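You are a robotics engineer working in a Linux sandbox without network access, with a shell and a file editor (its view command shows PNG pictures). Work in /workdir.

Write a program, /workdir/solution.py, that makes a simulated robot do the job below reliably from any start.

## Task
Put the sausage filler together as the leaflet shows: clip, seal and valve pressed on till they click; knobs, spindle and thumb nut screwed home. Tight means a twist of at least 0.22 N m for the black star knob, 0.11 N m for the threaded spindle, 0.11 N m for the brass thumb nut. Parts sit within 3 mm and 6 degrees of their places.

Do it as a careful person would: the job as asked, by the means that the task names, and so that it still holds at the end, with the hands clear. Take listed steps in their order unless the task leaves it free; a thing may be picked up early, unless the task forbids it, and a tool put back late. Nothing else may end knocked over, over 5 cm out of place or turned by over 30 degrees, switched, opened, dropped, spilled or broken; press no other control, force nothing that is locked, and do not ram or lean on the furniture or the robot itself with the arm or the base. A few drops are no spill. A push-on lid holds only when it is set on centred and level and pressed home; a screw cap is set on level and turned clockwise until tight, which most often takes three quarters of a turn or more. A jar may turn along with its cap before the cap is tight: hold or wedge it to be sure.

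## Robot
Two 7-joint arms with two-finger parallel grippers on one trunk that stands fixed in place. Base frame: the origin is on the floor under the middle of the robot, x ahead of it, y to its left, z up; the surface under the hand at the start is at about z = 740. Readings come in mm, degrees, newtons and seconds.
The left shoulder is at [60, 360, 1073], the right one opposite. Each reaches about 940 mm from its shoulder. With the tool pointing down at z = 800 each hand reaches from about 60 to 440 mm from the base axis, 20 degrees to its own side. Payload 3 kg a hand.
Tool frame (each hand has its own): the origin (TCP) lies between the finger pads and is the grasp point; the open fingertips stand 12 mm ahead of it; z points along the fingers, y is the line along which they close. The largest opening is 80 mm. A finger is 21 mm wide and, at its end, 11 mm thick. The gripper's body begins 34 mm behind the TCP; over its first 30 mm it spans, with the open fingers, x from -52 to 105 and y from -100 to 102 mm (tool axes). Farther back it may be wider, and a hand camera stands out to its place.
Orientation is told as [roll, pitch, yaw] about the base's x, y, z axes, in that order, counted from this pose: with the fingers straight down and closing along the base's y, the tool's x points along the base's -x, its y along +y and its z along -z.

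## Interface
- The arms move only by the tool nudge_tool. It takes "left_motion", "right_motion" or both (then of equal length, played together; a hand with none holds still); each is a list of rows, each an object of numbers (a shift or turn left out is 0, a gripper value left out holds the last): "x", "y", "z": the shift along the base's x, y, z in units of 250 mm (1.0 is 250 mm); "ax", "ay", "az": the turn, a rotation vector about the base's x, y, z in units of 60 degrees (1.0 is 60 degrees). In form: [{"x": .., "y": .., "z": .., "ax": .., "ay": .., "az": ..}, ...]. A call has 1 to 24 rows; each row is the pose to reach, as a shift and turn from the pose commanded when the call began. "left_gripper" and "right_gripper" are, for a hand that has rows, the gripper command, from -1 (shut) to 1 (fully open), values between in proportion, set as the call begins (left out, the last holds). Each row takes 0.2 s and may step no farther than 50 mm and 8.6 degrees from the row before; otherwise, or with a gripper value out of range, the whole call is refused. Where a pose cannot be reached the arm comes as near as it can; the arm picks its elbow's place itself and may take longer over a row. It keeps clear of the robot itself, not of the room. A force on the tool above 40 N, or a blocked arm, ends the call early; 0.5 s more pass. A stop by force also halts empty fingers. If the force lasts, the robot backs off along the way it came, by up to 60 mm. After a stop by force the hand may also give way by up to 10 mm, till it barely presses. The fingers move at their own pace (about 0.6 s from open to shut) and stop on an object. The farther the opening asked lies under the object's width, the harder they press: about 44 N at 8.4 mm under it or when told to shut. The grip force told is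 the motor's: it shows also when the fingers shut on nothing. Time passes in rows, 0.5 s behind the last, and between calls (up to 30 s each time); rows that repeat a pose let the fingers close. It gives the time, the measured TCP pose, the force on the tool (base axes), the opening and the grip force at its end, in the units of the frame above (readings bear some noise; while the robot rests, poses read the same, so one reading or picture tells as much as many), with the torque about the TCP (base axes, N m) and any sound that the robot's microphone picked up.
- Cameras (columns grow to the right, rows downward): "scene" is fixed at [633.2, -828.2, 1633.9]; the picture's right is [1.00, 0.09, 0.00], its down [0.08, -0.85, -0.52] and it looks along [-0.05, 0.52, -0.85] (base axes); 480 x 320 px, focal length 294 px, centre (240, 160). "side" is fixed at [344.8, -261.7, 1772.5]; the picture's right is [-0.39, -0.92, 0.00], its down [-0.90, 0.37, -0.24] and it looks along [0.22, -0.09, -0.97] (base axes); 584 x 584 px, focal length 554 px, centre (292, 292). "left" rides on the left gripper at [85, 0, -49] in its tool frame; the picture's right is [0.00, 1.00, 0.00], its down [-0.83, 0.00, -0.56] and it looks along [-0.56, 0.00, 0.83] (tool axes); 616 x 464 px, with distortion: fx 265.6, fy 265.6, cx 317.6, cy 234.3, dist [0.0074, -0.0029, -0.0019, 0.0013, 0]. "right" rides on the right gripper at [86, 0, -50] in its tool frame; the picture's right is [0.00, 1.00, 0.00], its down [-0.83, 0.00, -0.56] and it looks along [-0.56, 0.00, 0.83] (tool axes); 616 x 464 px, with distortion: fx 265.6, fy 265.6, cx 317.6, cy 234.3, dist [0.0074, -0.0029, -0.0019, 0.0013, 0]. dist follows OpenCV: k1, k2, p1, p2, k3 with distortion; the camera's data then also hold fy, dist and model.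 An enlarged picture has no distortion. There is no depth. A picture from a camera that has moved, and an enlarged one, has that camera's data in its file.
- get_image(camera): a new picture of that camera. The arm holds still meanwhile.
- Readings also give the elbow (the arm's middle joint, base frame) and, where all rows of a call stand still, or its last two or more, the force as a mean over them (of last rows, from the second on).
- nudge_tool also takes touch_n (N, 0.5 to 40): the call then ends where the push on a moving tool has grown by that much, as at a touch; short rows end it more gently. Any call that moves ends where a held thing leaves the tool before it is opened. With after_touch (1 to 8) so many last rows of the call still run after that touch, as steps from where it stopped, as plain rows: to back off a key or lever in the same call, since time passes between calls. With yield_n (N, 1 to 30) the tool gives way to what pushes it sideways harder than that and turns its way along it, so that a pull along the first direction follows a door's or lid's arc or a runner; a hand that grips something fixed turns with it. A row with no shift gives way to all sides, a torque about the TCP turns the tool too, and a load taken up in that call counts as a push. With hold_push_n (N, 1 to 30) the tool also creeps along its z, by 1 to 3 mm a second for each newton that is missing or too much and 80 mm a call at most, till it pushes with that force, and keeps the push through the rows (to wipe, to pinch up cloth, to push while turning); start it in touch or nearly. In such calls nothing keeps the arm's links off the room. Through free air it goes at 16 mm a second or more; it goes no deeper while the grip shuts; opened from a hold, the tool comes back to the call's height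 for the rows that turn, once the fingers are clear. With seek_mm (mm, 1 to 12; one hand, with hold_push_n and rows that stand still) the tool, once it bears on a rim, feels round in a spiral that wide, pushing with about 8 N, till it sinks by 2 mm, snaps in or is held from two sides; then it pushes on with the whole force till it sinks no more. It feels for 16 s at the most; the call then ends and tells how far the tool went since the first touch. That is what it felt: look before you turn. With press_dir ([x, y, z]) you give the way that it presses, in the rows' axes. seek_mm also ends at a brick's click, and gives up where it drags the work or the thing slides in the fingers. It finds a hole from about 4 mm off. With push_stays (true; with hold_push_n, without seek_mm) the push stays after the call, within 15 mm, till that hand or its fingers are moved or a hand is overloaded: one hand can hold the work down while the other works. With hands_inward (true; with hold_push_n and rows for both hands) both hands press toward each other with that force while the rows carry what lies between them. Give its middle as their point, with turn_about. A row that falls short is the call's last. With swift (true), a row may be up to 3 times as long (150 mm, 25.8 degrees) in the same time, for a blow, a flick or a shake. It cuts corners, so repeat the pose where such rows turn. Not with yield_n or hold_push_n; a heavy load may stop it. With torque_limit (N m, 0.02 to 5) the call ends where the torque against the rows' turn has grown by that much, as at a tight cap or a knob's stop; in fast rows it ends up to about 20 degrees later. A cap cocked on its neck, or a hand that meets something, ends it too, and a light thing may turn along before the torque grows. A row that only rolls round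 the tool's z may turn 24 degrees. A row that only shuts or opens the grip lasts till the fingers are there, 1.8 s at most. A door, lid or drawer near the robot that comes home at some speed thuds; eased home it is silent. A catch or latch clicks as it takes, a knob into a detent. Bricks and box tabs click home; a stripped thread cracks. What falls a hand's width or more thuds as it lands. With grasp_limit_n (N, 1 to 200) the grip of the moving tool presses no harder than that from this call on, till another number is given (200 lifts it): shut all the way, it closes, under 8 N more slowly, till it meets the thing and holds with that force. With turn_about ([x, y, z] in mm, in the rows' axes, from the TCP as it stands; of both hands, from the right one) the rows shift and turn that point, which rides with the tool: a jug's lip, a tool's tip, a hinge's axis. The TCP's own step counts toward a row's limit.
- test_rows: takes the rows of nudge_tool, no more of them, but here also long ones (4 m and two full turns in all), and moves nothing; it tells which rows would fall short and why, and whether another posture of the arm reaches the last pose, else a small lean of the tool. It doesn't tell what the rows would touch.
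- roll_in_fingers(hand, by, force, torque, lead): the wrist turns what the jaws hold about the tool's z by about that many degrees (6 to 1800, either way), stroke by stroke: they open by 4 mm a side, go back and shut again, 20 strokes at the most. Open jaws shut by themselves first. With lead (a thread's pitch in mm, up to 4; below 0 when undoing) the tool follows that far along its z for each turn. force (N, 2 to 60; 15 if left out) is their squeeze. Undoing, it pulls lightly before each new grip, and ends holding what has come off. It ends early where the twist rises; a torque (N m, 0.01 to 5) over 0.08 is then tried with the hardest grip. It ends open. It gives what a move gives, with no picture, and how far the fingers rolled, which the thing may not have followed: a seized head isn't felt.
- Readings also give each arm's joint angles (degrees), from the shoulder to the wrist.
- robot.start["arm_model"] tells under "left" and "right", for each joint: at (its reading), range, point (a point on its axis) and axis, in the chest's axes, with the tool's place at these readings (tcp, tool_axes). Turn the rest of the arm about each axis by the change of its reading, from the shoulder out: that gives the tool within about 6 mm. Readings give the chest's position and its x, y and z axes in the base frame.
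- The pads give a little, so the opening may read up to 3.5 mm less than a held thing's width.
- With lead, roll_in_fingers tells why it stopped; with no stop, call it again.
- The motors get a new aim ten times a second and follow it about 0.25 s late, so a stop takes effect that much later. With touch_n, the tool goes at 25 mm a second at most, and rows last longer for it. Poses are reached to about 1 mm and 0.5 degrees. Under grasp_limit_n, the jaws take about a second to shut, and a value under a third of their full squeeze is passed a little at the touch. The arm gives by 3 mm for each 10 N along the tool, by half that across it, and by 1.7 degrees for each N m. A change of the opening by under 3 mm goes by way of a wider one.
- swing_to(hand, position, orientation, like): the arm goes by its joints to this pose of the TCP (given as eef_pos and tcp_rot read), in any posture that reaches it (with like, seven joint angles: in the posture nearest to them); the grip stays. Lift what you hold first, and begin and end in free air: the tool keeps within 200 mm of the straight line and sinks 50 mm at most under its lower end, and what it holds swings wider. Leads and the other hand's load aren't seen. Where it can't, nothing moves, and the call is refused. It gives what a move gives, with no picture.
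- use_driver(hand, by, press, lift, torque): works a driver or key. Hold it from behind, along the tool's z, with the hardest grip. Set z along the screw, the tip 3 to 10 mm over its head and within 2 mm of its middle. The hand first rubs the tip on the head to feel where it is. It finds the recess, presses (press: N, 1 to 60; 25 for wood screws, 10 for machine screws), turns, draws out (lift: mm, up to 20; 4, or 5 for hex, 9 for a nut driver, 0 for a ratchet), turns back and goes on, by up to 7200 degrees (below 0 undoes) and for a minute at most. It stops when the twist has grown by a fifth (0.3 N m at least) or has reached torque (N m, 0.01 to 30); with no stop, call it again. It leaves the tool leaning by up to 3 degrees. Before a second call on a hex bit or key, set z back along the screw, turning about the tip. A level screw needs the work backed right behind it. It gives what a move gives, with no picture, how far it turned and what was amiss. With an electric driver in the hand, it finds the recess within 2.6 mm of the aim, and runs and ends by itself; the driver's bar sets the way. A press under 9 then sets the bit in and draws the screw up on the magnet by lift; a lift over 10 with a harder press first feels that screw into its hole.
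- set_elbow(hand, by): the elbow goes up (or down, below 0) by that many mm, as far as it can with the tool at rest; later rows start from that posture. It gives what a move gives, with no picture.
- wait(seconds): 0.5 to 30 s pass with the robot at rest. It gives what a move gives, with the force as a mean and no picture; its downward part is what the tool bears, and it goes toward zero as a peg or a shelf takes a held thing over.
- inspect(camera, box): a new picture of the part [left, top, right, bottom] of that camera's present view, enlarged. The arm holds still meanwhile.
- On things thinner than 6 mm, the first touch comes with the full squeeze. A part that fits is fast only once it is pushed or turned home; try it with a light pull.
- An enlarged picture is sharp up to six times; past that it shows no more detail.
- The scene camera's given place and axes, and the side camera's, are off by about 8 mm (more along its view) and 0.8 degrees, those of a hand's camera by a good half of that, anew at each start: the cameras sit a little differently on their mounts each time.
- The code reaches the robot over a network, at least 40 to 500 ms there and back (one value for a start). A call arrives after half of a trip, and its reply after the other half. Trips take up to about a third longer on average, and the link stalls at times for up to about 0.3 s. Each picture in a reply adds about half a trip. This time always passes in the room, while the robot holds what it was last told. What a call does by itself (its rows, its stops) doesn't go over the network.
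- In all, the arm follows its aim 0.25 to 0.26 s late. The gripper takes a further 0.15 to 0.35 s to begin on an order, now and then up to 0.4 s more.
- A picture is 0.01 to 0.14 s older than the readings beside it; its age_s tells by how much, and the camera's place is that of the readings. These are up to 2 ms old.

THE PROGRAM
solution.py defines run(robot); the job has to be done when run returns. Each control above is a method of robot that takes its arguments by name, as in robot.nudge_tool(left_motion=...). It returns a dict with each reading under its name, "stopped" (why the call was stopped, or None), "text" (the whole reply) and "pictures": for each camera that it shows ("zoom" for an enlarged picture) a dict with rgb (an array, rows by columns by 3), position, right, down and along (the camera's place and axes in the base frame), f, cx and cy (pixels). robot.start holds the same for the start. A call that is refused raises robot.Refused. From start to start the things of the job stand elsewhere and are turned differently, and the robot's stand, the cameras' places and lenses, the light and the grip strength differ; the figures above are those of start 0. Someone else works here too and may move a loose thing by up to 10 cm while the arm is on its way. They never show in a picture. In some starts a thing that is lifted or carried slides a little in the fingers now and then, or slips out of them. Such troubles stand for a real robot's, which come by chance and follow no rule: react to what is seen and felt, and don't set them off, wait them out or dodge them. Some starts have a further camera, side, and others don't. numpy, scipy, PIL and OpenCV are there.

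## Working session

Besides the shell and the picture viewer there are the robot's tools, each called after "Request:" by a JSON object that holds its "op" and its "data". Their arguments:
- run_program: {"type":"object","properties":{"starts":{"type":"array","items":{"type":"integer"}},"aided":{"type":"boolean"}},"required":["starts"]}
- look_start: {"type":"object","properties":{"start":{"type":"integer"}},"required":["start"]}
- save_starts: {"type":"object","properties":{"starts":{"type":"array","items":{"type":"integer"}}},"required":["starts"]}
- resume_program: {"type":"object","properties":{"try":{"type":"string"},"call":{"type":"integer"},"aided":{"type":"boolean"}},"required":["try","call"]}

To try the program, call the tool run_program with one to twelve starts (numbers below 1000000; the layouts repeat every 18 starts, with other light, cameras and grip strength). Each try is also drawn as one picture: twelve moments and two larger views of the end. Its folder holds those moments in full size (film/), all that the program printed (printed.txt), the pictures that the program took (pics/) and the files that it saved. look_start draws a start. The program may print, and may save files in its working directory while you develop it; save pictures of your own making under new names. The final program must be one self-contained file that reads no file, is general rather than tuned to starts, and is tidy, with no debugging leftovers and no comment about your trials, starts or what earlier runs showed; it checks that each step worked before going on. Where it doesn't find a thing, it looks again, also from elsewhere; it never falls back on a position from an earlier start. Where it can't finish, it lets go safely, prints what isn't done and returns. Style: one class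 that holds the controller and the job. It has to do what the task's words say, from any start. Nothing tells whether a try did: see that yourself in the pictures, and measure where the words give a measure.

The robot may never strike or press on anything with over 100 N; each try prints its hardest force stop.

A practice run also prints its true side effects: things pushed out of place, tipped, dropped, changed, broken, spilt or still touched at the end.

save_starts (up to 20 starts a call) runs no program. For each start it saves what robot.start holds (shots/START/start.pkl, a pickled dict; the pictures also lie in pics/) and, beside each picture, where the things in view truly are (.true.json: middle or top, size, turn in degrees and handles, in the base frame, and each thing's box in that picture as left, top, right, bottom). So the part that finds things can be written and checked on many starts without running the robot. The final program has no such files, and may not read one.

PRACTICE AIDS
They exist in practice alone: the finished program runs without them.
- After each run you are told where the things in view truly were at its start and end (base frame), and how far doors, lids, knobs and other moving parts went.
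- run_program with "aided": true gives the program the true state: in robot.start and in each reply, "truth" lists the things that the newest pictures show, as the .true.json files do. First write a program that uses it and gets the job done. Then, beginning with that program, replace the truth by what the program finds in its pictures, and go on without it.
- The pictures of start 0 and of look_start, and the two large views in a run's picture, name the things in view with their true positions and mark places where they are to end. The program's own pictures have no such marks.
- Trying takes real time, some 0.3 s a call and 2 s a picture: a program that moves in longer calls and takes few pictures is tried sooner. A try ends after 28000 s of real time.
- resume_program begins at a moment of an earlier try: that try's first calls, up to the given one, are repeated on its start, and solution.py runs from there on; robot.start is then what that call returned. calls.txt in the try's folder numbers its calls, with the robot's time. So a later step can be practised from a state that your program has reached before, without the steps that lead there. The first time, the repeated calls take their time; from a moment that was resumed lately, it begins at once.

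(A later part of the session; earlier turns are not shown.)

```bash
cd /workdir && cat src/g_job.py
```

```text
# ------------------------------------------------------------------------------------------------ job

class FillerJob:
    """The controller and the job.  A step that goes wrong raises RuntimeError and is tried anew."""

    def __init__(self, robot):
        self.robot, self.now = robot, dict(robot.start)
        chest = shift(*self.now["chest position"])
        chest[:3, :3] = np.transpose(self.now["chest axes"])
        self.arms = {}
        for hand, side in (("left", -1), ("right", 1)):
            picture = self.now["pictures"][hand]
            self.arm = self.arms[hand] = Record(
                hand=hand, side=side, shoulder=apply(chest, self.now["arm_model"][hand]["point"][0]),
                f=picture["f"], centre=np.array([picture["cx"], picture["cy"]]),
                size=np.array(np.shape(picture["rgb"])[1::-1]), correction=np.eye(4), calibrated=False)
            self.arm.mount = inv(self.tool) @ camera_pose(picture)
        self.table = 740.0                      # as the task tells, until it has been felt
        self.top = None                         # the map's cells that are on the table
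        self.strangers = np.zeros((0, 3))       # points on things that are not the job's
        self.at = {}                            # where the job's things are, apart from the one in the hand
        self.holder = {}                        # what each part sits in or on, if not the table
        self.held = None                        # the part in the hand, and the tool's pose in its frame
        self.lost = set()                       # parts that must be looked for before the work goes on
        self.reserved = np.zeros((0, 3))        # points of the room that the filler is going to need
        self.done = []
        self.clicked = False

    # ------------------------------------------------------------------------------------------ moving

    @property
    def tool(self):
        T = shift(*self.now[self.arm.hand + "_eef_pos"])
        T[:3, :3] = Rotation.from_euler("xyz", self.now[self.arm.hand + "_tcp_rot"], degrees=True).as_matrix()
        return T @ DOWN

    @property
    def width(self):
        return self.now[self.arm.hand + "_width"]

    def call(self, control, **arguments):
        try:
            reply = getattr(self.robot, control)(**arguments)
        except self.robot.Refused as refusal:
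            raise RuntimeError(f"{control} was refused: {refusal}") from None
        self.now.update(reply)
        self.clicked |= "snap" in reply["text"] or "heard: click" in reply["text"]
        return reply

    def rows(self, poses):
        back, rows, last = inv(self.tool), [], np.zeros(3)
        for T in poses:
            turn = turn_of(T @ back)
            last = turn * (1 - 360 / norm(turn)) if norm(turn - last) > 200 else turn
            numbers = np.r_[(T - self.tool)[:3, 3] / 250, last / 60]
            rows.append(dict(zip(("x", "y", "z", "ax", "ay", "az"), map(float, numbers))))
        return {self.arm.hand + "_motion": rows}

    def follow(self, poses, opening=None, **options):
        """Plays the poses in one call, and tells whether a touch or a twist ended it."""
        if opening is not None:
            options[self.arm.hand + "_gripper"] = float(np.clip(opening / 40 - 1, -1, 1))
        stopped = self.call("nudge_tool", **self.rows(poses), **options)["stopped"] or ""
        if self.held and ("left the tool" in stopped or self.width < 0.4 * self.held.width):
            name, self.at[self.held.name], self.held = self.held.name, self.load, None
            self.lost.add(name)
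            raise RuntimeError(f"the {name} slipped out of the fingers")
        if "limit" in stopped or "blocked" in stopped:
            raise RuntimeError("the hand met something")
        return bool(stopped)

    def move(self, target, step=20, far=False, **options):
        for _ in range(4):
            path = crossing(self.arm, self.tool, target, step) if far else route(self.tool, target, step)
            stopped = self.follow(path[:24], **options)
            if stopped or len(path) <= 24:
                break
        return stopped

    def settle(self, target):
        """Creeps up on a pose until the readings agree with it."""
        for _ in range(6):
            miss, turn = (target - self.tool)[:3, 3], turn_of(target @ inv(self.tool))
            if norm(miss * (1, 1, 0.6)) < 0.7 and norm(turn) < 0.5:
                break
            self.move(shift(*-miss * (0.3 if norm(miss) < 5 else 0)) @ target, step=8)
        if gap(self.tool, target) > 3 or norm(turn_of(target @ inv(self.tool))) > 2:
            raise RuntimeError("the arm falls short")

    def set_jaws(self, opening, **options):
        self.follow([self.tool] * 2, opening, **options)
        for _ in range(4):
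            if abs(self.width - opening) < 2 or (not opening and self.now[self.arm.hand + "_finger_force"] > 8):
                break
            self.follow([self.tool])

    def rise(self, height):
        self.move(raised(self.tool, height), step=12)

    def travel(self, target, opening=None, glance=False):
        """Goes up, across and down, high enough for the hand and its load to pass over everything."""
        start, boxes, points = self.tool, self.boxes(), self.points()
        height = max(start[2, 3], target[2, 3], self.table + (0 if self.held else 195))
        for height in np.arange(height, height + 300, 15):
            ends = [within_reach(self.arm, raised(T, height - T[2, 3])) for T in (start, target)]
            if all(min(clearance(self.arm, T, boxes, points)) > 22 for T in crossing(self.arm, *ends, 25)):
                break
        if gap(start, ends[0]) > 4:
            self.move(ends[0])
        self.move(ends[1], step=28 if self.held else 36, far=True, opening=opening)
        if glance:
            self.glance()
        if gap(self.tool, target) > 4:
            self.move(target, step=14)

    def reaches(self, stops):
        """Asks the robot whether the arm can take these poses one after the other."""
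        poses, last = [], self.tool
        for T in stops:
            poses += crossing(self.arm, last, T, 300)[12::13] + [T]
            last = T
        text = self.call("test_rows", **self.rows(poses))["text"]
        return "fall short" not in text

    def park(self):
        place = self.arm.shoulder + (190, -340 * self.arm.side, 60)
        self.travel(tool_pose(place, bearing(place - self.arm.shoulder) + 30 * self.arm.side), 80)

    def use(self, hand):
        """Goes on with that hand, once the other is out of its way."""
        if self.arm.hand != hand:
            self.park()
            self.arm = self.arms[hand]

    # ------------------------------------------------------------------------------------ what is where

    @property
    def load(self):
        return self.tool @ inv(self.held.grip)

    def family(self, name):
        """A thing and all that it carries."""
        return [name] + [n for child, holder in self.holder.items() if holder == name for n in self.family(child)]

    def bodies(self, names):
        return [(PARTS[name].shape, self.at[name]) for name in names]

    def occluders(self, skip):
        """All bodies but the skipped ones, the one in the hand included."""
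        held = [(PARTS[self.held.name].shape, self.load)] if self.held else []
        return self.bodies(name for name in self.at if name not in skip) + held

    def cloud(self, name):
        return apply(self.at[name], PARTS[name].shape.cloud)

    def points(self, skip=()):
        return np.vstack([self.strangers] + [self.cloud(name) for name in self.at if name not in skip])

    def boxes(self):
        if not self.held:
            return hand_boxes(80)
        return hand_boxes(self.width, apply(inv(self.held.grip), PARTS[self.held.name].shape.cloud))

    def loose(self):
        return [name for name in STEPS if name in self.at and name not in self.holder]

    def displace(self, name, motion):
        for member in self.family(name):
            self.at[member] = motion @ self.at[member]

    def whole(self, name):
        """The shape of a thing with all that it carries."""
        if len(self.family(name)) == 1:
            return PARTS[name].shape
        return solid(*[(apply(inv(self.at[name]) @ T, shape.vertices), shape.faces)
                       for shape, T in self.bodies(self.family(name))])

    # ----------------------------------------------------------------------------------------- looking

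    def look(self, point=None, size=0):
        """A view of the hand's camera: all of it, or size mm round a point."""
        arm, corner, extent = self.arm, np.zeros(2), self.arm.size
        if point is not None:
            seen = apply(inv(self.tool @ arm.mount @ arm.correction), point)
            extent = arm.size * np.clip(size * arm.f / max(seen[2], 20) / arm.size[1], 0.17, 1)
            corner = np.clip(to_pixels(arm, seen) - extent / 2, 0, arm.size - extent)
        reply = self.call("inspect", camera=arm.hand, box=[int(v) for v in (*corner, *corner + extent)])
        return make_view(reply["pictures"]["zoom"], self.tool, self.width, arm.correction)

    def viewpoint(self, point, distance, elevation, winding, lean=0):
        """A free pose whose camera looks at the point from about that far and that steeply."""
        yaw = bearing(point - self.arm.shoulder) + 45 * self.arm.side + winding
        tool = tool_pose((0, 0, 0), yaw, lean)
        camera = point + apply(spin(yaw) @ pitch(elevation), (-distance, 0, 0))
        tool = shift(*camera - (tool @ self.arm.mount)[:3, 3]) @ tool
        boxes, points = self.boxes(), self.points()
        for _ in range(30):
            tool = within_reach(self.arm, tool)
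            if min(*clearance(self.arm, tool, boxes, points), *headroom(tool, self.table)) > 28:
                break
            tool = raised(tool, 12)
        return tool

    def overview(self, places, height=450, winding=-120):
        """Wide views from above the given places."""
        views = []
        for x, y in places:
            self.travel(self.viewpoint(np.array([x, y, self.table]), height, 90, winding, 24), 80)
            views.append(self.look())
        return views

    def identify(self, name, views, allowed):
        """The places where the views may show a thing that is on the table, likeliest first."""
        spec = PARTS[name]
        patches = [(colour, shape, spec.rest) for colour, shape in spec.colours]
        if self.holder.get("valve") == name == "block":
            patches.append(("blue", SHAPES["valve"], IN_BLOCK["valve"]))
        shape, found = self.whole(name), []
        swing = 180 if tilt_of(spec.rest) > 10 else spec.repeat / 2
        seen = sightings(views, patches, self.table, allowed, 5 if "knob" in name else 3)
        for score, T in seen:
            if score > max(0.7, seen[0][0] - 0.22):
                near = [n for n in self.at if n not in self.family(name) and gap(self.at[n], T) < 250]
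                located = locate(views, shape, T @ spec.rest, 16, swing, self.bodies(near))
                if located.quality > 0.4:
                    found.append((score + located.quality, located.pose))
        return [T for _, T in sorted(found, key=lambda pair: -pair[0])]

    def find(self, name, views):
        """Looks for a thing in wide views, on ground that no other known thing takes."""
        taken = ground_of(self.bodies(n for n in self.at if n not in self.family(name)))
        found = self.identify(name, views, self.top & (cv2.dilate(taken, disc(4)) == 0))
        if "knob" in name:
            found = sorted(found, key=lambda T: gap(T, self.at.get(name, self.at["block"])))
            found = (T for T in map(self.true_knob, found) if T is not None)
        for T in found:
            if name in self.at:
                self.displace(name, T @ inv(self.at[name]))
            self.at[name] = T
            return True
        return False

    def true_knob(self, guess):
        """The pose of a knob from close by, unless it is the smaller knob of another kit."""
        self.travel(self.viewpoint(guess[:3, 3], 190, 65, -45), 80)
        view = self.look(guess[:3, 3] + 15 * UP, 75)
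        ours, theirs = (locate([view], shape, guess, 8, 30) for shape in (SHAPES["knob"], LOOK_ALIKE))
        return ours.pose if ours.quality > max(0.45, theirs.quality) else None

    def search_table(self, name, near=None):
        """Looks for a thing round where it was, then all over the table from two sides."""
        tours = [([(x, y) for y in (-700, -480, -260, -40, 180)], 420, winding)
                 for x, winding in ((480, -100), (700, -60))]
        if near is not None:
            tours.insert(0, ([near[:2] + offset for offset in ((-50, -90), (-50, 90), (40, 0))], 330, -100))
        for tour in tours:
            if self.find(name, self.overview(*tour)):
                return
        raise RuntimeError(f"the {name} is not to be seen")

    def calibrate(self, name):
        """Finds how the camera sits on the hand, and where a thing is, from views all round that thing."""
        middle, views = apply(self.at[name], (0, 0, 60)), []
        for winding, lean, elevation in ((-125, 0, 62), (-45, 0, 62), (45, 25, 75), (130, 25, 85), (130, -10, 55)):
            self.travel(self.viewpoint(middle, 270, elevation, winding * self.arm.side, lean), 80)
            views.append(self.look(middle, 230))
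        for attempt in range(4):
            found = align_camera(views, self.whole(name), self.at[name])
            self.displace(name, found.pose @ inv(self.at[name]))
            self.arm.correction = self.arm.correction @ found.camera
            for view in views:
                view.pose = view.pose @ found.camera
            if attempt and found.quality > 0.6:
                self.arm.calibrated = True
                return
        self.arm.correction = np.eye(4)
        self.lost.add(name)
        raise RuntimeError(f"the views of the {name} do not agree")

    def feel_table(self):
        """Takes the table's height with a light touch of the fingertips where it is bare."""
        place = self.free_spots(35, self.at["base"][:3, 3] - (200, 200, 0))[0]
        tool = tool_pose(place, bearing(place - self.arm.shoulder))
        self.travel(raised(tool, 60), 40)
        self.move(raised(tool, 24), step=5, touch_n=6)
        touched = self.move(raised(tool, 2), step=1, touch_n=3)
        height = self.tool[2, 3] - 12
        self.rise(40)
        if touched and abs(height - self.table) < 12:
            for name in self.at:
                self.at[name] = raised(self.at[name], height - self.table)
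            self.table = height

    def survey(self):
        """Finds the table, the job's things and whatever else stands there."""
        self.at, self.holder, self.lost = {}, {}, set()
        views = self.overview([(590, y) for y in (-640, -440, -240, -40, 160)])
        self.top = table_top(views, self.table)
        if not self.find("base", views):
            self.search_table("base")
        self.strangers = strangers(views, self.bodies(["base"]), self.table, self.top)
        self.feel_table()
        before = self.arm.correction
        self.calibrate("base")
        for view in views:
            view.pose = view.pose @ inv(before) @ self.arm.correction
        self.top = table_top(views, self.table)
        self.at["block"] = np.eye(4)
        for name, seat in IN_BLOCK.items():
            self.at[name], self.holder[name] = seat, "block"
        for name in ("block", "barrel", "piston", "seal", "bridge", "nozzle", "crank", "clip", "nut",
                     "knob 1", "knob 2"):
            if not self.find(name, views):
                self.search_table(name)
        self.strangers = strangers(views, self.bodies(self.at), self.table, self.top)

    def glance(self):
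        """Checks that the things in sight are still where they were."""
        view = self.look()
        for name in [n for n in self.at if n not in self.holder]:
            family = self.family(name)
            if in_sight([view], self.cloud(name).mean(0)) and gap(self.at[name], view.pose) < 450:
                found = fit([view], self.bodies(family), self.at[name], (2, 2, 0, 0, 0, 1), (4, 3, 2),
                            self.occluders(family))
                if found.count > 20 and found.quality < 0.33:
                    self.lost.add(name)
        if self.lost:
            raise RuntimeError("not in sight where it was: " + ", ".join(self.lost))

    def measure(self, name):
        """Takes the pose of a standing part from close by."""
        spec, points = PARTS[name], self.cloud(name)
        view = self.look(points.mean(0), 1.1 * norm(np.ptp(points, axis=0)) + 20)
        swing = 12 if spec.repeat or tilt_of(self.at[name]) > 10 else 0
        found = locate([view], spec.shape, self.at[name], 8, swing, self.occluders([name]))
        if found.quality < 0.42:
            self.lost.add("block" if self.holder.get(name) == "block" else name)
            raise RuntimeError(f"the {name} is not where it was")
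        self.displace(name, found.pose @ inv(self.at[name]))

    def study(self, name):
        """Measures a part from the side on which the mark that tells its turn is best seen."""
        middle, mark = self.cloud(name).mean(0), apply(self.at[name], PARTS[name].mark)
        views = [self.viewpoint(middle, 210, 62, winding) for winding in range(-130, 131, 26)]
        self.travel(min(views, key=lambda T: norm(((T @ self.arm.mount)[:3, 3] - mark) * (1, 1, 0.5))), 80)
        self.measure(name)

    def check_filler(self, views, filler=None):
        """How the filler seems shifted in these views.  What is too much for an error of sight is kept."""
        filler = filler or self.family("base")
        found = fit(views, self.bodies(filler), self.at["base"], (2, 2, 0, 0, 0, 0.7), (5, 3, 2, 1.2, 1),
                    self.occluders(filler))
        if found.quality < 0.33:
            self.lost.add("base")
            raise RuntimeError("the filler is not where it was")
        if gap(found.motion @ self.at["base"], self.at["base"]) > 2.5:
            self.displace("base", found.motion)
            return np.eye(4)
        return found.motion

    def check_load(self, view):
        """Measures how the part sits in the fingers: first with room for a slide, then closely if there is none."""
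        body, others = [(PARTS[self.held.name].shape, self.load)], self.bodies(self.at)
        found = fit([view], body, self.tool, (4, 0.4, 4, 0.5, 6, 1), (10, 8, 6, 4, 3, 2, 1.2, 1), others)
        if gap(found.motion @ self.tool, self.tool) < 4 and norm(turn_of(found.motion)) < 4:
            near = fit([view], body, self.tool, (1.5, 0.4, 0.15, 0.5, 1.5, 1), (4, 3, 2, 1.2, 1), others)
            found = near if near.quality > found.quality - 0.15 else found
        if found.quality > 0.4:
            self.held.grip = inv(found.motion @ self.load) @ self.tool

    def look_at_load(self):
        points = apply(self.load, PARTS[self.held.name].shape.cloud)
        return self.look((points.min(0) + points.max(0)) / 2, norm(np.ptp(points, axis=0)) + 25)
```

```bash
cd /workdir && cat src/i_handling.py
```

```text
    # ---------------------------------------------------------------------------------------- handling

    def take_hold(self, name, T, grip):
        """Comes down on a thing that is at T and shuts the fingers on it."""
        grasp = T @ grip.pose
        touched = self.move(raised(grasp, 22), step=8, touch_n=8)
        if not touched:
            self.settle(raised(grasp, 22))
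            touched = self.move(grasp, step=4, touch_n=6)
        if not touched:
            self.settle(grasp)
            self.set_jaws(0, grasp_limit_n=200)
            if abs(self.width - grip.width) < 3:
                return
            self.set_jaws(grip.opening)
        self.lost.add("block" if self.holder.get(name) == "block" else name)
        raise RuntimeError(f"the fingers do not get the {name} as they should")

    def pick(self, name, grip):
        before = self.at[name]
        self.travel(raised(before @ grip.pose, 55), grip.opening, glance=True)
        self.measure(name)
        if gap(before, self.at[name]) > 4 and np.isinf(self.pick_cost(name, self.at[name], grip, self.points([name]))):
            raise RuntimeError(f"the {name} needs another grip")
        self.take_hold(name, self.at[name], grip)
        miss = apply(inv(self.at[name] @ grip.pose), self.tool[:3, 3])
        self.held = Record(name=name, grip=grip.pose @ shift(*miss * (1, 0, 1)), width=grip.width,
                           release=grip.release, seats=grip.seats)
        axis = self.at.pop(name)[:3, 2]
        if self.holder.pop(name, None):
            self.move(shift(*42 * axis) @ self.tool, step=4)
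        else:
            self.move(raised(self.tool, 32), step=8)
        self.check_load(self.look_at_load())

    def let_go(self):
        held, self.at[self.held.name], self.held = self.held, self.load, None
        self.set_jaws(held.release)

    def set_down(self, T):
        """Lowers the part in the hand on to the table at that pose, and leaves it."""
        name = self.held.name
        self.travel(raised(T @ self.held.grip, 25))
        self.check_load(self.look_at_load())
        if not self.move(raised(T @ self.held.grip, 10), step=4, touch_n=8):
            self.move(raised(T @ self.held.grip, -10), step=2, touch_n=5)
        self.let_go()
        self.at[name] = T
        self.rise(55)
        self.measure(name)

    def set_aside(self, name, wanted=None):
        """Moves a loose part to a free place, or first a neighbour that leaves no room for the hand."""
        neighbours = [other for other in self.loose() if other != name and gap(self.at[other], self.at[name]) < 190]
        neighbours.sort(key=lambda other: gap(self.at[other], self.at[name]))
        for other, hand in itertools.product([name] * (name in self.loose()) + neighbours, ("right", "left")):
            arm, self.arm = self.arm, self.arms[hand]
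            helps = other == name or (not self.picks(name, self.points([name]))
                                      and self.picks(name, self.points([name] + neighbours[:neighbours.index(other) + 1])))
            usual = [grip for grip in PARTS[other].grips if grip.seats and not grip.handicap]
            plan = helps and self.plan_aside(other, wanted if wanted and other == name else usual)
            self.arm = arm
            if plan:
                self.use(hand)
                if not self.arm.calibrated:
                    self.calibrate(other)
                self.pick(other, plan[0])
                self.set_down(plan[1])
                self.use("right")
                return
        raise RuntimeError(f"there is no way to take the {name}")

    def pivot_base(self, side, path):
        """Lifts one end of the base a little by its post and swings it round the feet of the other end."""
        grip = self.post_grip(path, side, self.points(self.family("base")))
        if grip is None:
            raise RuntimeError("there is no room to take the base by its post")
        self.travel(raised(path[0] @ grip.pose, 60), grip.opening, glance=True)
        drift = self.check_filler([self.look(apply(path[0], (0, 0, 70)), 260)])
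        path = pivoting(drift @ self.at["base"], side, wrap(yaw_of(path[-1]) - yaw_of(path[0])), 5.5)
        self.take_hold("base", path[0], grip)
        hold = inv(path[0]) @ self.tool
        try:
            self.follow([raised(B @ hold, 8) for B in path[:1] + path + path[-1:]] + [raised(path[-1] @ hold, 2)])
        finally:
            base = self.tool @ inv(hold)
            self.displace("base", shift(*base[:2, 3], path[0][2, 3]) @ spin(yaw_of(base)) @ inv(self.at["base"]))
            self.set_jaws(grip.opening)
            self.rise(65)
        self.measure("base")

    def make_room(self):
        """Walks the base, and sets parts aside, until the filler can be built."""
        for _ in range(16):
            pivots, blockers, self.reserved = self.plan_base()
            if blockers:
                self.set_aside(min(blockers, key=lambda name: (not self.picks(name, self.points([name])),
                                                               gap(self.at[name], self.tool))))
            elif pivots:
                self.pivot_base(*pivots[0])
            else:
                return
        raise RuntimeError("the base does not get to a place with enough room")

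    # ---------------------------------------------------------------------------------------- fitting

    def fetch(self, name):
        """Takes a part by a grip with which it can be seated."""
        for _ in range(5):
            if PARTS[name].mark is not None:
                self.study(name)
            seatings = sorted(self.seatings(name), key=lambda entry: entry[0])
            if not seatings:
                raise RuntimeError(f"there is no room to seat the {name}")
            points, start = self.points([name]), self.at[name]
            options = [(cost + self.pick_cost(name, start, grip, points), grip, turn) for cost, grip, turn in seatings]
            for cost, grip, turn in sorted(options, key=lambda entry: entry[0])[:6]:
                grasp, end = start @ grip.pose, self.seat_of(name) @ spin(turn) @ shift(z=PARTS[name].entry) @ grip.pose
                if np.isfinite(cost) and self.reaches([grasp, raised(grasp, 55), end]):
                    self.pick(name, grip)
                    return
            self.set_aside(name, [grip for _, grip, _ in seatings])
        raise RuntimeError(f"the {name} does not come to lie so that it can be taken")

    def seat_of(self, name):
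        return self.at[PARTS[name].parent] @ PARTS[name].seat

    def insert(self, name):
        """Brings the part in the hand to its seat and pushes it in as far as it goes by itself."""
        spec, drift, way = PARTS[name], np.eye(4), -self.seat_of(name)[:3, 2]
        turn, cost = self.best_turn(name, self.held.grip, self.held.release - 5, self.points(), {})

        def tool_at(depth):
            return drift @ self.seat_of(name) @ spin(turn) @ shift(z=depth) @ self.held.grip

        def short():
            return (tool_at(spec.stop) - self.tool)[:3, 3] @ way

        self.travel(raised(tool_at(spec.entry + 7), 25))
        for attempt in range(3):
            self.settle(tool_at(spec.entry + 7))
            views = [self.look_at_load(), self.look(self.seat_of(name)[:3, 3], 220)]
            drift = self.check_filler(views)
            self.check_load(views[0])
            self.settle(tool_at(spec.entry + 7))
            self.clicked, felt = False, False
            self.move(tool_at(spec.stop - 6), step=2, touch_n=8 if name in ("barrel", "nozzle") else 5)
            if short() > spec.play and not self.clicked:
                felt = self.follow([self.tool] * 4, hold_push_n=10, seek_mm=4 + attempt, press_dir=way.tolist())
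            if spec.clicks and not spec.stop and not self.clicked and short() < 8:
                self.move(shift(*14 * way) @ self.tool, step=1, touch_n=20)
            if self.clicked or short() < spec.play + felt:
                self.clicked &= not spec.stop
                return self.seat_of(name) @ spin(turn)
            self.move(shift(*-way * (spec.entry + 7 - spec.stop - short())) @ self.tool, step=4)
        raise RuntimeError(f"the {name} does not go in")

    def press_seal(self):
        """Presses the seal, which has dropped into the barrel, down with both fingertips until it clicks."""
        tools = [self.at["piston"] @ shift(z=15 + 12) @ spin(angle) @ DOWN for angle in ALL_ROUND]
        points = self.points(["barrel", "piston", "seal"])
        tool = min(tools, key=lambda T: burden(self.arm, [T], hand_boxes(43), points, self.table, (0, 3))
                   + norm(turn_of(T @ inv(self.tool))) / 60)
        if gap(self.tool, tool) > 70:
            self.travel(raised(tool, 55))
        self.move(raised(tool, 55), far=True, opening=43)
        self.settle(raised(tool, 22))
        for force in (6, 20):
            if not self.clicked:
                self.move(raised(tool, -9), step=1.5, touch_n=force)
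        if not self.clicked and self.tool[2, 3] - tool[2, 3] > 1.2:
            raise RuntimeError("the seal does not click")

    def stroke(self, angle, lead=0, **options):
        """Rolls the upright tool clockwise, following a thread of that pitch."""
        start, count = self.tool, int(abs(angle) / 23.5) + 1
        return self.follow([raised(about(start[:3, 3], -a) @ start, -lead * a / 360)
                            for a in np.arange(1, count + 1) * angle / count], **options)

    def screw(self, name):
        """Runs a threaded part that stands in its seat down, stroke by stroke, and tightens it."""
        spec, grip, centre = PARTS[name].thread, PARTS[name].grips[0], self.tool[:2, 3]
        home = self.seat_of(name)[2, 3] + grip.pose[2, 3]

        def wound():
            return self.now[self.arm.hand + "_joint angles"][6]

        def straighten():
            upright = tool_pose((*centre, max(self.tool[2, 3], home - 1)), yaw_of(self.tool @ DOWN))
            if gap(upright, self.tool) > 1.2 or lean_of(self.tool) > 0.8:
                self.move(upright)

        for _ in range(16):
            if wound() < 80:
                self.set_jaws(0, grasp_limit_n=12)
                if abs(self.width - grip.width) > 4:
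                    self.set_jaws(grip.release)
                    self.lost.add(name)
                    raise RuntimeError(f"the {name} is not between the fingers")
                if self.stroke(100 - wound(), spec.lead, torque_limit=spec.limit) and self.tool[2, 3] - home < 3:
                    break
            self.set_jaws(grip.release)
            self.stroke(-60 * ((200 + wound()) // 60))
            straighten()
        self.follow([self.tool], grasp_limit_n=200)
        for _ in range(8):
            reply = self.call("roll_in_fingers", hand=self.arm.hand, by=240, torque=spec.torque)
            if "rose to the torque" in reply["text"]:
                return
            straighten()
        raise RuntimeError(f"the {name} does not get tight")

    def start_thread(self, name):
        """Turns a part that is held aslant into its thread as far as the arm can, and lets it go."""
        start, centre, lead = self.tool, self.load[:3, 3], PARTS[name].thread.lead
        boxes, points, path = hand_boxes(self.held.release), self.points(), []
        for angle in range(7, 169, 7):
            tool = raised(about(centre, -angle) @ start, -lead * angle / 360)
            if np.isinf(burden(self.arm, [tool], boxes, points, self.table, (2, 5))):
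                break
            path.append(tool)
        if path:
            self.follow(path, torque_limit=0.3)
        self.let_go()
        self.rise(50)

    def regrip(self, name):
        """Sets the open fingers round a threaded part that stands in its seat, straight from above."""
        points = self.points([name])
        upright = [grip for grip in PARTS[name].grips if grip.seats and lean_of(grip.pose) < 1]
        grip = min(upright, key=lambda grip: self.pick_cost(name, self.at[name], grip, points))
        self.travel(raised(self.at[name] @ grip.pose, 50), grip.opening)
        self.inspect_seat(name)
        self.take_hold(name, self.at[name], grip)

    def inspect_seat(self, name):
        """Measures a part that is in or above its seat, and gives how far it is from home."""
        spec, seat, points = PARTS[name], self.seat_of(name), self.cloud(name)
        views = [self.look(points.mean(0), norm(np.ptp(points, axis=0)) + 35), self.look(points.mean(0), 240)]
        filler = [other for other in self.family("base") if other != name]
        drift = self.check_filler(views, filler)
        offset = apply(inv(seat), self.at[name][:3, 3]) * (1, 1, 0)
        start = drift @ seat @ shift(*offset) @ spin(yaw_of(inv(seat) @ self.at[name]))
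        turns = span(-spec.repeat / 2, spec.repeat / 2, 6) if spec.thread else [0]
        heights = np.arange(0, spec.entry + 3, 1.5)
        start, _ = search(views[:1], spec.shape, [start @ shift(z=z) @ spin(a) for a in turns for z in heights[::4]],
                          (lattice([0], [0], np.arange(-3, 3.1, 1.5))) @ start[:3, :3].T, 1.2, self.occluders([name]))
        slack = (0.7, 0.7, 2.5, 0.3, 6 if name == "crank" else 0.5, 2.5 if spec.repeat else 0)
        found = fit(views[:1], [(spec.shape, start)], start, slack, (4, 3, 2, 1.2, 1), self.occluders([name]))
        if found.quality < 0.35:
            self.lost.add(name)
            raise RuntimeError(f"the {name} is not to be seen in its place")
        seen = inv(seat) @ inv(drift) @ found.motion @ start
        self.at[name] = seat @ shift(*seen[:2, 3], seen[2, 3] * (seen[2, 3] > 3)) @ spin(yaw_of(seen))
        return norm(seen[:3, 3])

    def mount(self, name):
        """One step of the leaflet, taken up wherever an earlier go at it left off."""
        spec, seated = PARTS[name], self.holder.get(name) == PARTS[name].parent
        if self.held and (self.held.name != name or not self.held.seats):
            self.put_away()
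        self.use("right")
        if seated and spec.thread:
            self.regrip(name)
        elif not (seated and name == "seal"):
            if not self.held:
                if name in ("barrel", "nozzle", "clip") and not seated:
                    self.make_room()
                self.fetch(name)
            place = self.insert(name)
            aslant = spec.thread and lean_of(self.tool) > 3
            if aslant:
                self.start_thread(name)
            elif not spec.thread:
                self.let_go()
            self.held, self.at[name], self.holder[name] = None, raised(place, spec.stop), spec.parent
            if aslant:
                self.regrip(name)
        if spec.thread:
            self.screw(name)
            self.set_jaws(spec.grips[0].release)
        if name == "seal":
            self.rise(20)
            self.press_seal()
        self.rise(60)
        if self.inspect_seat(name) > 3:
            raise RuntimeError(f"the {name} does not sit in its place")
        if spec.mark is not None:
            self.study(name)

    # ---------------------------------------------------------------------------------------- the whole

    def put_away(self):
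        """Leaves the part in the hand on a free place of the table."""
        name, load = self.held.name, self.load
        rest = spin(yaw_of(load @ inv(PARTS[name].rest))) @ PARTS[name].rest
        radius = norm(apply(rest, PARTS[name].shape.cloud)[:, :2], axis=1).max()
        boxes, points = hand_boxes(self.held.release), self.points()
        for spot in self.free_spots(radius, load[:3, 3]):
            for angle in (0, 45, -45, 90, -90):
                T = shift(*spot) @ spin(angle) @ rest
                if np.isfinite(burden(self.arm, [T @ self.held.grip], boxes, points, self.table - 1, (3, 4))):
                    self.set_down(T)
                    return
        raise RuntimeError(f"there is no free place for the {name}")

    def recover(self):
        """Gets the hand clear, and looks for whatever is not where it was thought to be."""
        self.move(within_reach(self.arm, raised(self.tool, 50)), step=6, touch_n=15)
        if self.lost and self.held:
            self.put_away()
        for name in sorted(self.lost):
            self.holder.pop(name, None)
            self.search_table(name, self.at[name][:3, 3])
            self.lost.remove(name)

    def attempt(self, step, *arguments):
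        for tries in itertools.count(1):
            try:
                if tries > 1:
                    self.recover()
                return step(*arguments)
            except RuntimeError as trouble:
                if tries == 8:
                    raise
                print(f"Trying again, since {trouble}.")

    def withdraw(self):
        if self.held:
            self.put_away()
        self.park()

    def run(self):
        try:
            self.arm = self.arms["left"]
            self.attempt(self.use, "right")
            self.attempt(self.survey)
            for name in STEPS:
                self.attempt(self.mount, name)
                self.done.append(name)
            print("The filler is put together.")
        except RuntimeError as trouble:
            print(f"Giving up, since {trouble}. Not done:", ", ".join(STEPS[len(self.done):]))
        try:
            self.lost.clear()
            self.attempt(self.withdraw)
        except RuntimeError as trouble:
            print(f"The hand is not clear, since {trouble}.")


def run(robot):
    FillerJob(robot).run()
```

```bash
cd /workdir && cat src/a_geometry.py src/b_shapes.py src/c_parts.py
```

```text
"""Puts the sausage filler together in the order of its leaflet.

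Every part is found by fitting its known shape to pictures of the hand cameras.  Lengths are in mm and
angles in degrees; a pose is a 4 x 4 matrix in the robot's base frame unless said otherwise.
"""
import heapq
import itertools
from types import SimpleNamespace as Record

import cv2
import numpy as np
from numpy.linalg import inv, norm
from scipy.spatial.transform import Rotation

cv2.setNumThreads(1)


# ---------------------------------------------------------------------------------------------- poses

def pose(place=(0, 0, 0), turn=(0, 0, 0)):
    T = np.eye(4)
    T[:3, :3] = Rotation.from_rotvec(turn, degrees=True).as_matrix()
    T[:3, 3] = place
    return T


def shift(x=0.0, y=0.0, z=0.0):
    T = np.eye(4)
    T[:3, 3] = x, y, z
    return T


def spin(angle):
    return pose(turn=(0, 0, angle))


def pitch(angle):
    return pose(turn=(0, angle, 0))


def apply(T, points):
    return np.asarray(points, float) @ T[:3, :3].T + T[:3, 3]


def turn_of(T):
    return Rotation.from_matrix(T[:3, :3]).as_rotvec(degrees=True)


def wrap(angle):
    return (angle + 180) % 360 - 180


def yaw_of(T):
    """The share of a pose's rotation that goes about z."""
    return np.degrees(np.arctan2(T[1, 0] - T[0, 1], T[0, 0] + T[1, 1]))


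def tilt_of(T):
    return np.degrees(np.arccos(np.clip(T[2, 2], -1, 1)))


def bearing(vector):
    return np.degrees(np.arctan2(vector[1], vector[0]))


def gap(A, B):
    return norm(A[:3, 3] - B[:3, 3])


def lattice(*axes):
    return np.stack(np.meshgrid(*axes, indexing="ij"), -1).reshape(-1, len(axes)).astype(float)


def span(low, high, step):
    return np.linspace(low, high, int(np.ceil((high - low) / step)) + 1)


UP = np.array([0.0, 0.0, 1.0])
DOWN = pitch(180)  # the tool with its fingers straight down


# --------------------------------------------------------------------------------------------- shapes

def loft(rings, closed=False):
    """A skin over rings of points, each counter-clockwise, listed from the bottom up the outside."""
    rings = np.asarray(rings, float)
    count, n, _ = rings.shape
    vertices, faces = rings.reshape(-1, 3), []
    j = np.arange(n)
    k = (j + 1) % n
    for i in range(count if closed else count - 1):
        a, b = i * n, (i + 1) % count * n
        faces += [np.c_[a + j, a + k, b + k], np.c_[a + j, b + k, b + j]]
    if not closed:
        vertices = np.vstack([vertices, rings[0].mean(0), rings[-1].mean(0)])
        top, hub = (count - 1) * n, np.full(n, count * n)
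        faces += [np.c_[k, j, hub], np.c_[top + j, top + k, hub + 1]]
    return vertices, np.vstack(faces)


def lathe(profile, at=np.eye(4), closed=False, lobes=0.0):
    """A turned piece from its (radius, height) profile; lobes is the relative depth of six dents."""
    n = 36 if lobes or max(r for r, _ in profile) > 20 else 20
    a = np.arange(n) * 2 * np.pi / n
    scale = (1 + 3.3 / n ** 2) * (1 - lobes * (1 + np.cos(6 * a)) / 2)
    rings = [np.c_[r * scale * np.cos(a), r * scale * np.sin(a), np.full(n, z)] for r, z in profile]
    vertices, faces = loft(rings, closed)
    return apply(at, vertices), faces


def rod(radius, low, high, at=np.eye(4), bevel=0.0):
    top = [(radius, high - bevel), (radius - bevel, high)] if bevel else [(radius, high)]
    return lathe([(radius, low)] + top, at)


def tube(outer, inner, low, high, at=np.eye(4)):
    return lathe([(outer, low), (outer, high), (inner, high), (inner, low)], at, closed=True)


def oblong(xs, ys, z):
    (x0, x1), (y0, y1) = sorted(xs), sorted(ys)
    return [(x0, y0, z), (x1, y0, z), (x1, y1, z), (x0, y1, z)]


def square(half, z):
    return oblong((-half, half), (-half, half), z)


def box(xs, ys, zs):
    return loft([oblong(xs, ys, z) for z in zs])


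def solid(*pieces):
    """A rigid shape made of closed pieces, with its faces, its edges and a cloud of points on them."""
    starts = np.cumsum([0] + [len(v) for v, _ in pieces])
    vertices = np.vstack([v for v, _ in pieces])
    faces = np.vstack([f + start for (_, f), start in zip(pieces, starts)])
    corners = vertices[faces]
    normals = np.cross(corners[:, 1] - corners[:, 0], corners[:, 2] - corners[:, 0])
    normals /= norm(normals, axis=1, keepdims=True).clip(1e-12)
    halves = np.sort(np.concatenate([faces[:, [0, 1]], faces[:, [1, 2]], faces[:, [2, 0]]]), axis=1)
    order = np.lexsort(halves.T)
    edges, sides = halves[order[::2]], (order % len(faces)).reshape(-1, 2)
    cloud = np.vstack([np.linspace(a, b, int(norm(b - a) / 6) + 2) for a, b in vertices[edges]])
    cloud = cloud[np.unique(np.round(cloud / 6), axis=0, return_index=True)[1]]
    bend = (normals[sides[:, 0]] * normals[sides[:, 1]]).sum(1)
    real = bend < 0.99999
    return Record(pieces=[v for v, _ in pieces], vertices=vertices, faces=faces, normals=normals, cloud=cloud,
                  levels=(normals * corners[:, 0]).sum(1), edges=edges[real], sides=sides[real],
                  sharp=bend[real] < 0.5)


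OUTLET = pose((0, 0, 21.5), (90, 0, 0))  # the barrel's outlet, with z pointing out of it
FLANGE = 66.0                            # from the barrel's axis to the face of its flange
POST = 75.0                              # from the base's middle to each post
HOLE = 22.5                              # from the piston's axis to the valve's hole
SIDES = (1, -1)
CRANK_ARM = (loft([square(12, 0), square(12, 13.5), square(5.4, 13.5), square(5.4, 0)], closed=True),
             box((12, 76), (-8, 8), (0, 6)))
CRANK_HANDLE = lathe([(6.5, 6), (9.7, 18), (9.7, 43.5), (8.2, 45)], shift(66))

SHAPES = dict(
    base=solid(box((-100, 100), (-51, 62), (6, 20)),
               *[rod(7, 20, 134, shift(s * POST)) for s in SIDES],
               *[rod(4, 134, 158, shift(s * POST), 0.8) for s in SIDES],
               *[box((s * 14.6, s * 20.7), (-49.6, -43.2), (20, 48)) for s in SIDES]),
    barrel=solid(lathe([(40.5, 0), (40.5, 100), (37.7, 100), (37.7, 70)]), rod(13.2, 37, 61.8, OUTLET),
                 lathe([(16.8, 61.8), (16.8, FLANGE), (10.8, FLANGE), (10.8, 61.9)], OUTLET)),
    nozzle=solid(lathe([(8.7, -23), (10.2, -21), (10.2, 0)]), rod(16.8, 0, 5), lathe([(11.4, 5), (7.9, 80)])),
    clip=solid(box((-18.9, 18.9), (-9, 9), (32, 48)),
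               *[box((s * 14, s * 18.9), (t * 5.8, t * 9), (0, 32)) for s in SIDES for t in SIDES]),
    piston=solid(rod(36.7, 0, 6), rod(30.7, 6, 15, bevel=1.2), rod(11, 15, 40, bevel=0.5),
                 rod(3.1, 14.9, 15.1, shift(HOLE))),
    seal=solid(tube(36.7, 31.2, 0, 9)),
    valve=solid(rod(3, 0, 8), rod(6, 8, 30, bevel=0.6)),
    bridge=solid(tube(16.7, 6.5, 0, 14), *[tube(13.3, 4.6, 0, 14, shift(s * POST)) for s in SIDES],
                 *[box((s * 12, s * 67), (-10.3, 10.3), (0, 13.98)) for s in SIDES]),
    knob=solid(rod(8.5, 0, 12), lathe([(16.1, 12), (17.6, 13.5), (17.6, 24.5), (16.1, 26)], lobes=0.107)),
    spindle=solid(rod(6, 0, 79), rod(11.8, 79, 95.3), loft([square(5, 95.3), square(5, 103), square(3.5, 106)]),
                  rod(3, 106, 117.5, bevel=0.6)),
    crank=solid(*CRANK_ARM, CRANK_HANDLE),
    nut=solid(rod(8.3, 0, 13), rod(12, 13, 22, bevel=1.2)),
    block=solid(box((-25, 25), (-48, 48), (0, 34))))
LOOK_ALIKE = solid((SHAPES["knob"].vertices * (0.935, 0.935, 1), SHAPES["knob"].faces))  # another kit's knob

FINGER = solid(box((-11.5, 11.5), (-0.3, 14), (-11, 13)),
               loft([oblong((-13, 13), (8, 38), -45), oblong((-13, 13), (-0.3, 17), -11)]))
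PALM = solid(box((-33, 33), (-104, 104), (-90, -32)))


# ---------------------------------------------------------------------------------------------- parts

def part(shape, colours, parent=None, seat=None, **more):
    """What the job knows of a part.

    colours: the shapes by whose colour it is found.  parent, seat: its place in the leaflet.
    repeat: the turn about its z that leaves it looking the same, 0 if any does.  entry, stop: how far from
    its seat it first meets the filler and how far from it a light push leaves it; play: how much farther
    that may seem.  mark: the point that tells its turn.  upright: it is seated with the tool straight down.
    """
    colours = [(colours, SHAPES[shape])] if isinstance(colours, str) else colours
    usual = dict(repeat=360, rest=np.eye(4), stop=0, play=3.5, clicks=False, thread=None, mark=None, upright=False)
    return Record(shape=SHAPES[shape], colours=colours, parent=parent, seat=seat, **{**usual, **more})


def grips(frame, turns, width, opening, leans=(0, 12, -12, 24, -24, 35, -35), **more):
    """The tool's poses on a part, with the jaws' width on it, their opening before and their release after.

    handicap: how much worse it is than the usual grip.  seats: it is firm enough to seat the part.
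    """
    usual = dict(width=width, opening=opening, release=width + 11, handicap=0, seats=True)
    return [Record(pose=spin(a) @ frame @ spin(b) @ pitch(lean) @ DOWN, **{**usual, **more})
            for lean in leans for a in turns for b in (0, 180)]


def thread(lead, limit, torque):
    """A thread's pitch, the twist in N m that ends running it down, and the twist that tightens it."""
    return Record(lead=lead, limit=limit, torque=torque)


HALF_ROUND, ALL_ROUND = range(0, 180, 15), range(0, 360, 15)
MAKESHIFT = dict(handicap=3, seats=False)
KNOB = dict(repeat=60, entry=10, stop=7, play=1.8, upright=True, thread=thread(1.25, 0.15, 0.38),
            grips=grips(shift(z=22), (30, 90, 150), 33.7, 54, release=48)
            + grips(shift(z=22), (0, 60, 120), 33, 54, (0, 15, -15, 30, -30), **MAKESHIFT))
PARTS = {
    "base": part("base", "green", grips=grips(shift(z=129), (0, 45, 90, 135), 13.4, 34, (0, -12, -22))),
    "block": part("block", "wood"),
    "barrel": part(
        "barrel", [("meat", solid(rod(36, 70, 100)))], "base", shift(z=20), entry=22, mark=(0, -60, 30),
        grips=grips(shift(0, 39.1, 91), ALL_ROUND, 3.6, 24)),
    "nozzle": part(
        "nozzle", "white", "barrel", OUTLET @ shift(z=FLANGE), repeat=0, entry=23, play=2.5,
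        rest=shift(z=16.7) @ pitch(96.8),
        grips=grips(shift(z=35) @ pitch(-90) @ shift(z=3.5), (0,), 19.3, 42, (0, -7, 12, -20, 25, -32))
        + grips(shift(z=55) @ pitch(-90) @ shift(z=5.5), (0,), 17.5, 40, (-7, 12, -25), **MAKESHIFT)
        + grips(shift(z=-12) @ pitch(-90), (0,), 20, 42, (-7, 12, -25), **MAKESHIFT)),
    "clip": part(
        "clip", "red", "barrel", shift(0, -FLANGE, 8), repeat=180, entry=31, play=1.6, clicks=True,
        grips=grips(shift(z=42), (90,), 37.4, 56, (0, 18, -18, 25, -25, 33, -33))
        + grips(shift(z=42), (0,), 17.5, 38, **MAKESHIFT)),
    "piston": part(
        "piston", "white", "barrel", shift(z=70) @ spin(-60), entry=30, mark=(HOLE, 0, 15),
        grips=grips(shift(z=34), HALF_ROUND, 20.6, 40)),
    "seal": part(
        "seal", "orange", "piston", shift(z=6), repeat=0, entry=24, stop=20, play=7, clicks=True, upright=True,
        grips=grips(shift(z=16), HALF_ROUND, 72.6, 80, (0,), release=80)
        + grips(shift(0, 34, 14), range(0, 360, 30), 5.2, 26, (0, 15, -15, 28, -28), **MAKESHIFT)),
    "valve": part(
        "valve", "blue", "piston", shift(HOLE, 0, 7), repeat=0, entry=8, play=1.6, clicks=True,
        grips=grips(shift(z=35.5), HALF_ROUND, 10.5, 28, (0, 10, -10, 18, -18, 26, -26), release=17)),
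    "bridge": part(
        "bridge", "green", "base", shift(z=134), repeat=180, entry=24,
        grips=grips(shift(z=14), (0,), 32.5, 54) + grips(shift(z=14), (18, -18), 32.5, 54, handicap=1)
        + grips(shift(32, 0, 14), (0, 180), 20, 42, handicap=2)
        + grips(shift(48, 0, 14), (0, 180), 20, 42, **MAKESHIFT)
        + [grip for a in (0, 25, -25) for grip in grips(shift(POST, 0, 14) @ spin(a), (0, 180), 26, 48,
                                                        handicap=6, seats=False)]),
    "knob 1": part("knob", "black", "base", shift(POST, 0, 148), **KNOB),
    "knob 2": part("knob", "black", "base", shift(-POST, 0, 148), **KNOB),
    "spindle": part(
        "spindle", [], "base", shift(z=130), repeat=90, entry=18, stop=12, play=2.5, thread=thread(3, 0.08, 0.18),
        grips=grips(shift(z=91), HALF_ROUND, 22.7, 42, release=38)),
    "crank": part(
        "crank", [("white", solid(*CRANK_ARM)), ("black", solid(CRANK_HANDLE))], "spindle", shift(z=95.3), entry=23,
        grips=grips(shift(z=14), (0,), 23.4, 46)
        + [grip for a in range(0, 180, 30) for grip in grips(shift(66, 0, 38) @ spin(a), (0,), 18.6, 40, **MAKESHIFT)]),
    "nut": part(
        "nut", "brass", "spindle", shift(z=108.7), repeat=0, entry=9, stop=6, play=1.8, upright=True,
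        thread=thread(1, 0.08, 0.18), grips=grips(shift(z=21), HALF_ROUND, 24.1, 42, release=38))}
STEPS = [name for name, spec in PARTS.items() if spec.parent]
IN_BLOCK = dict(valve=shift(0, -30, 26), spindle=shift(0, 22, 4))
```

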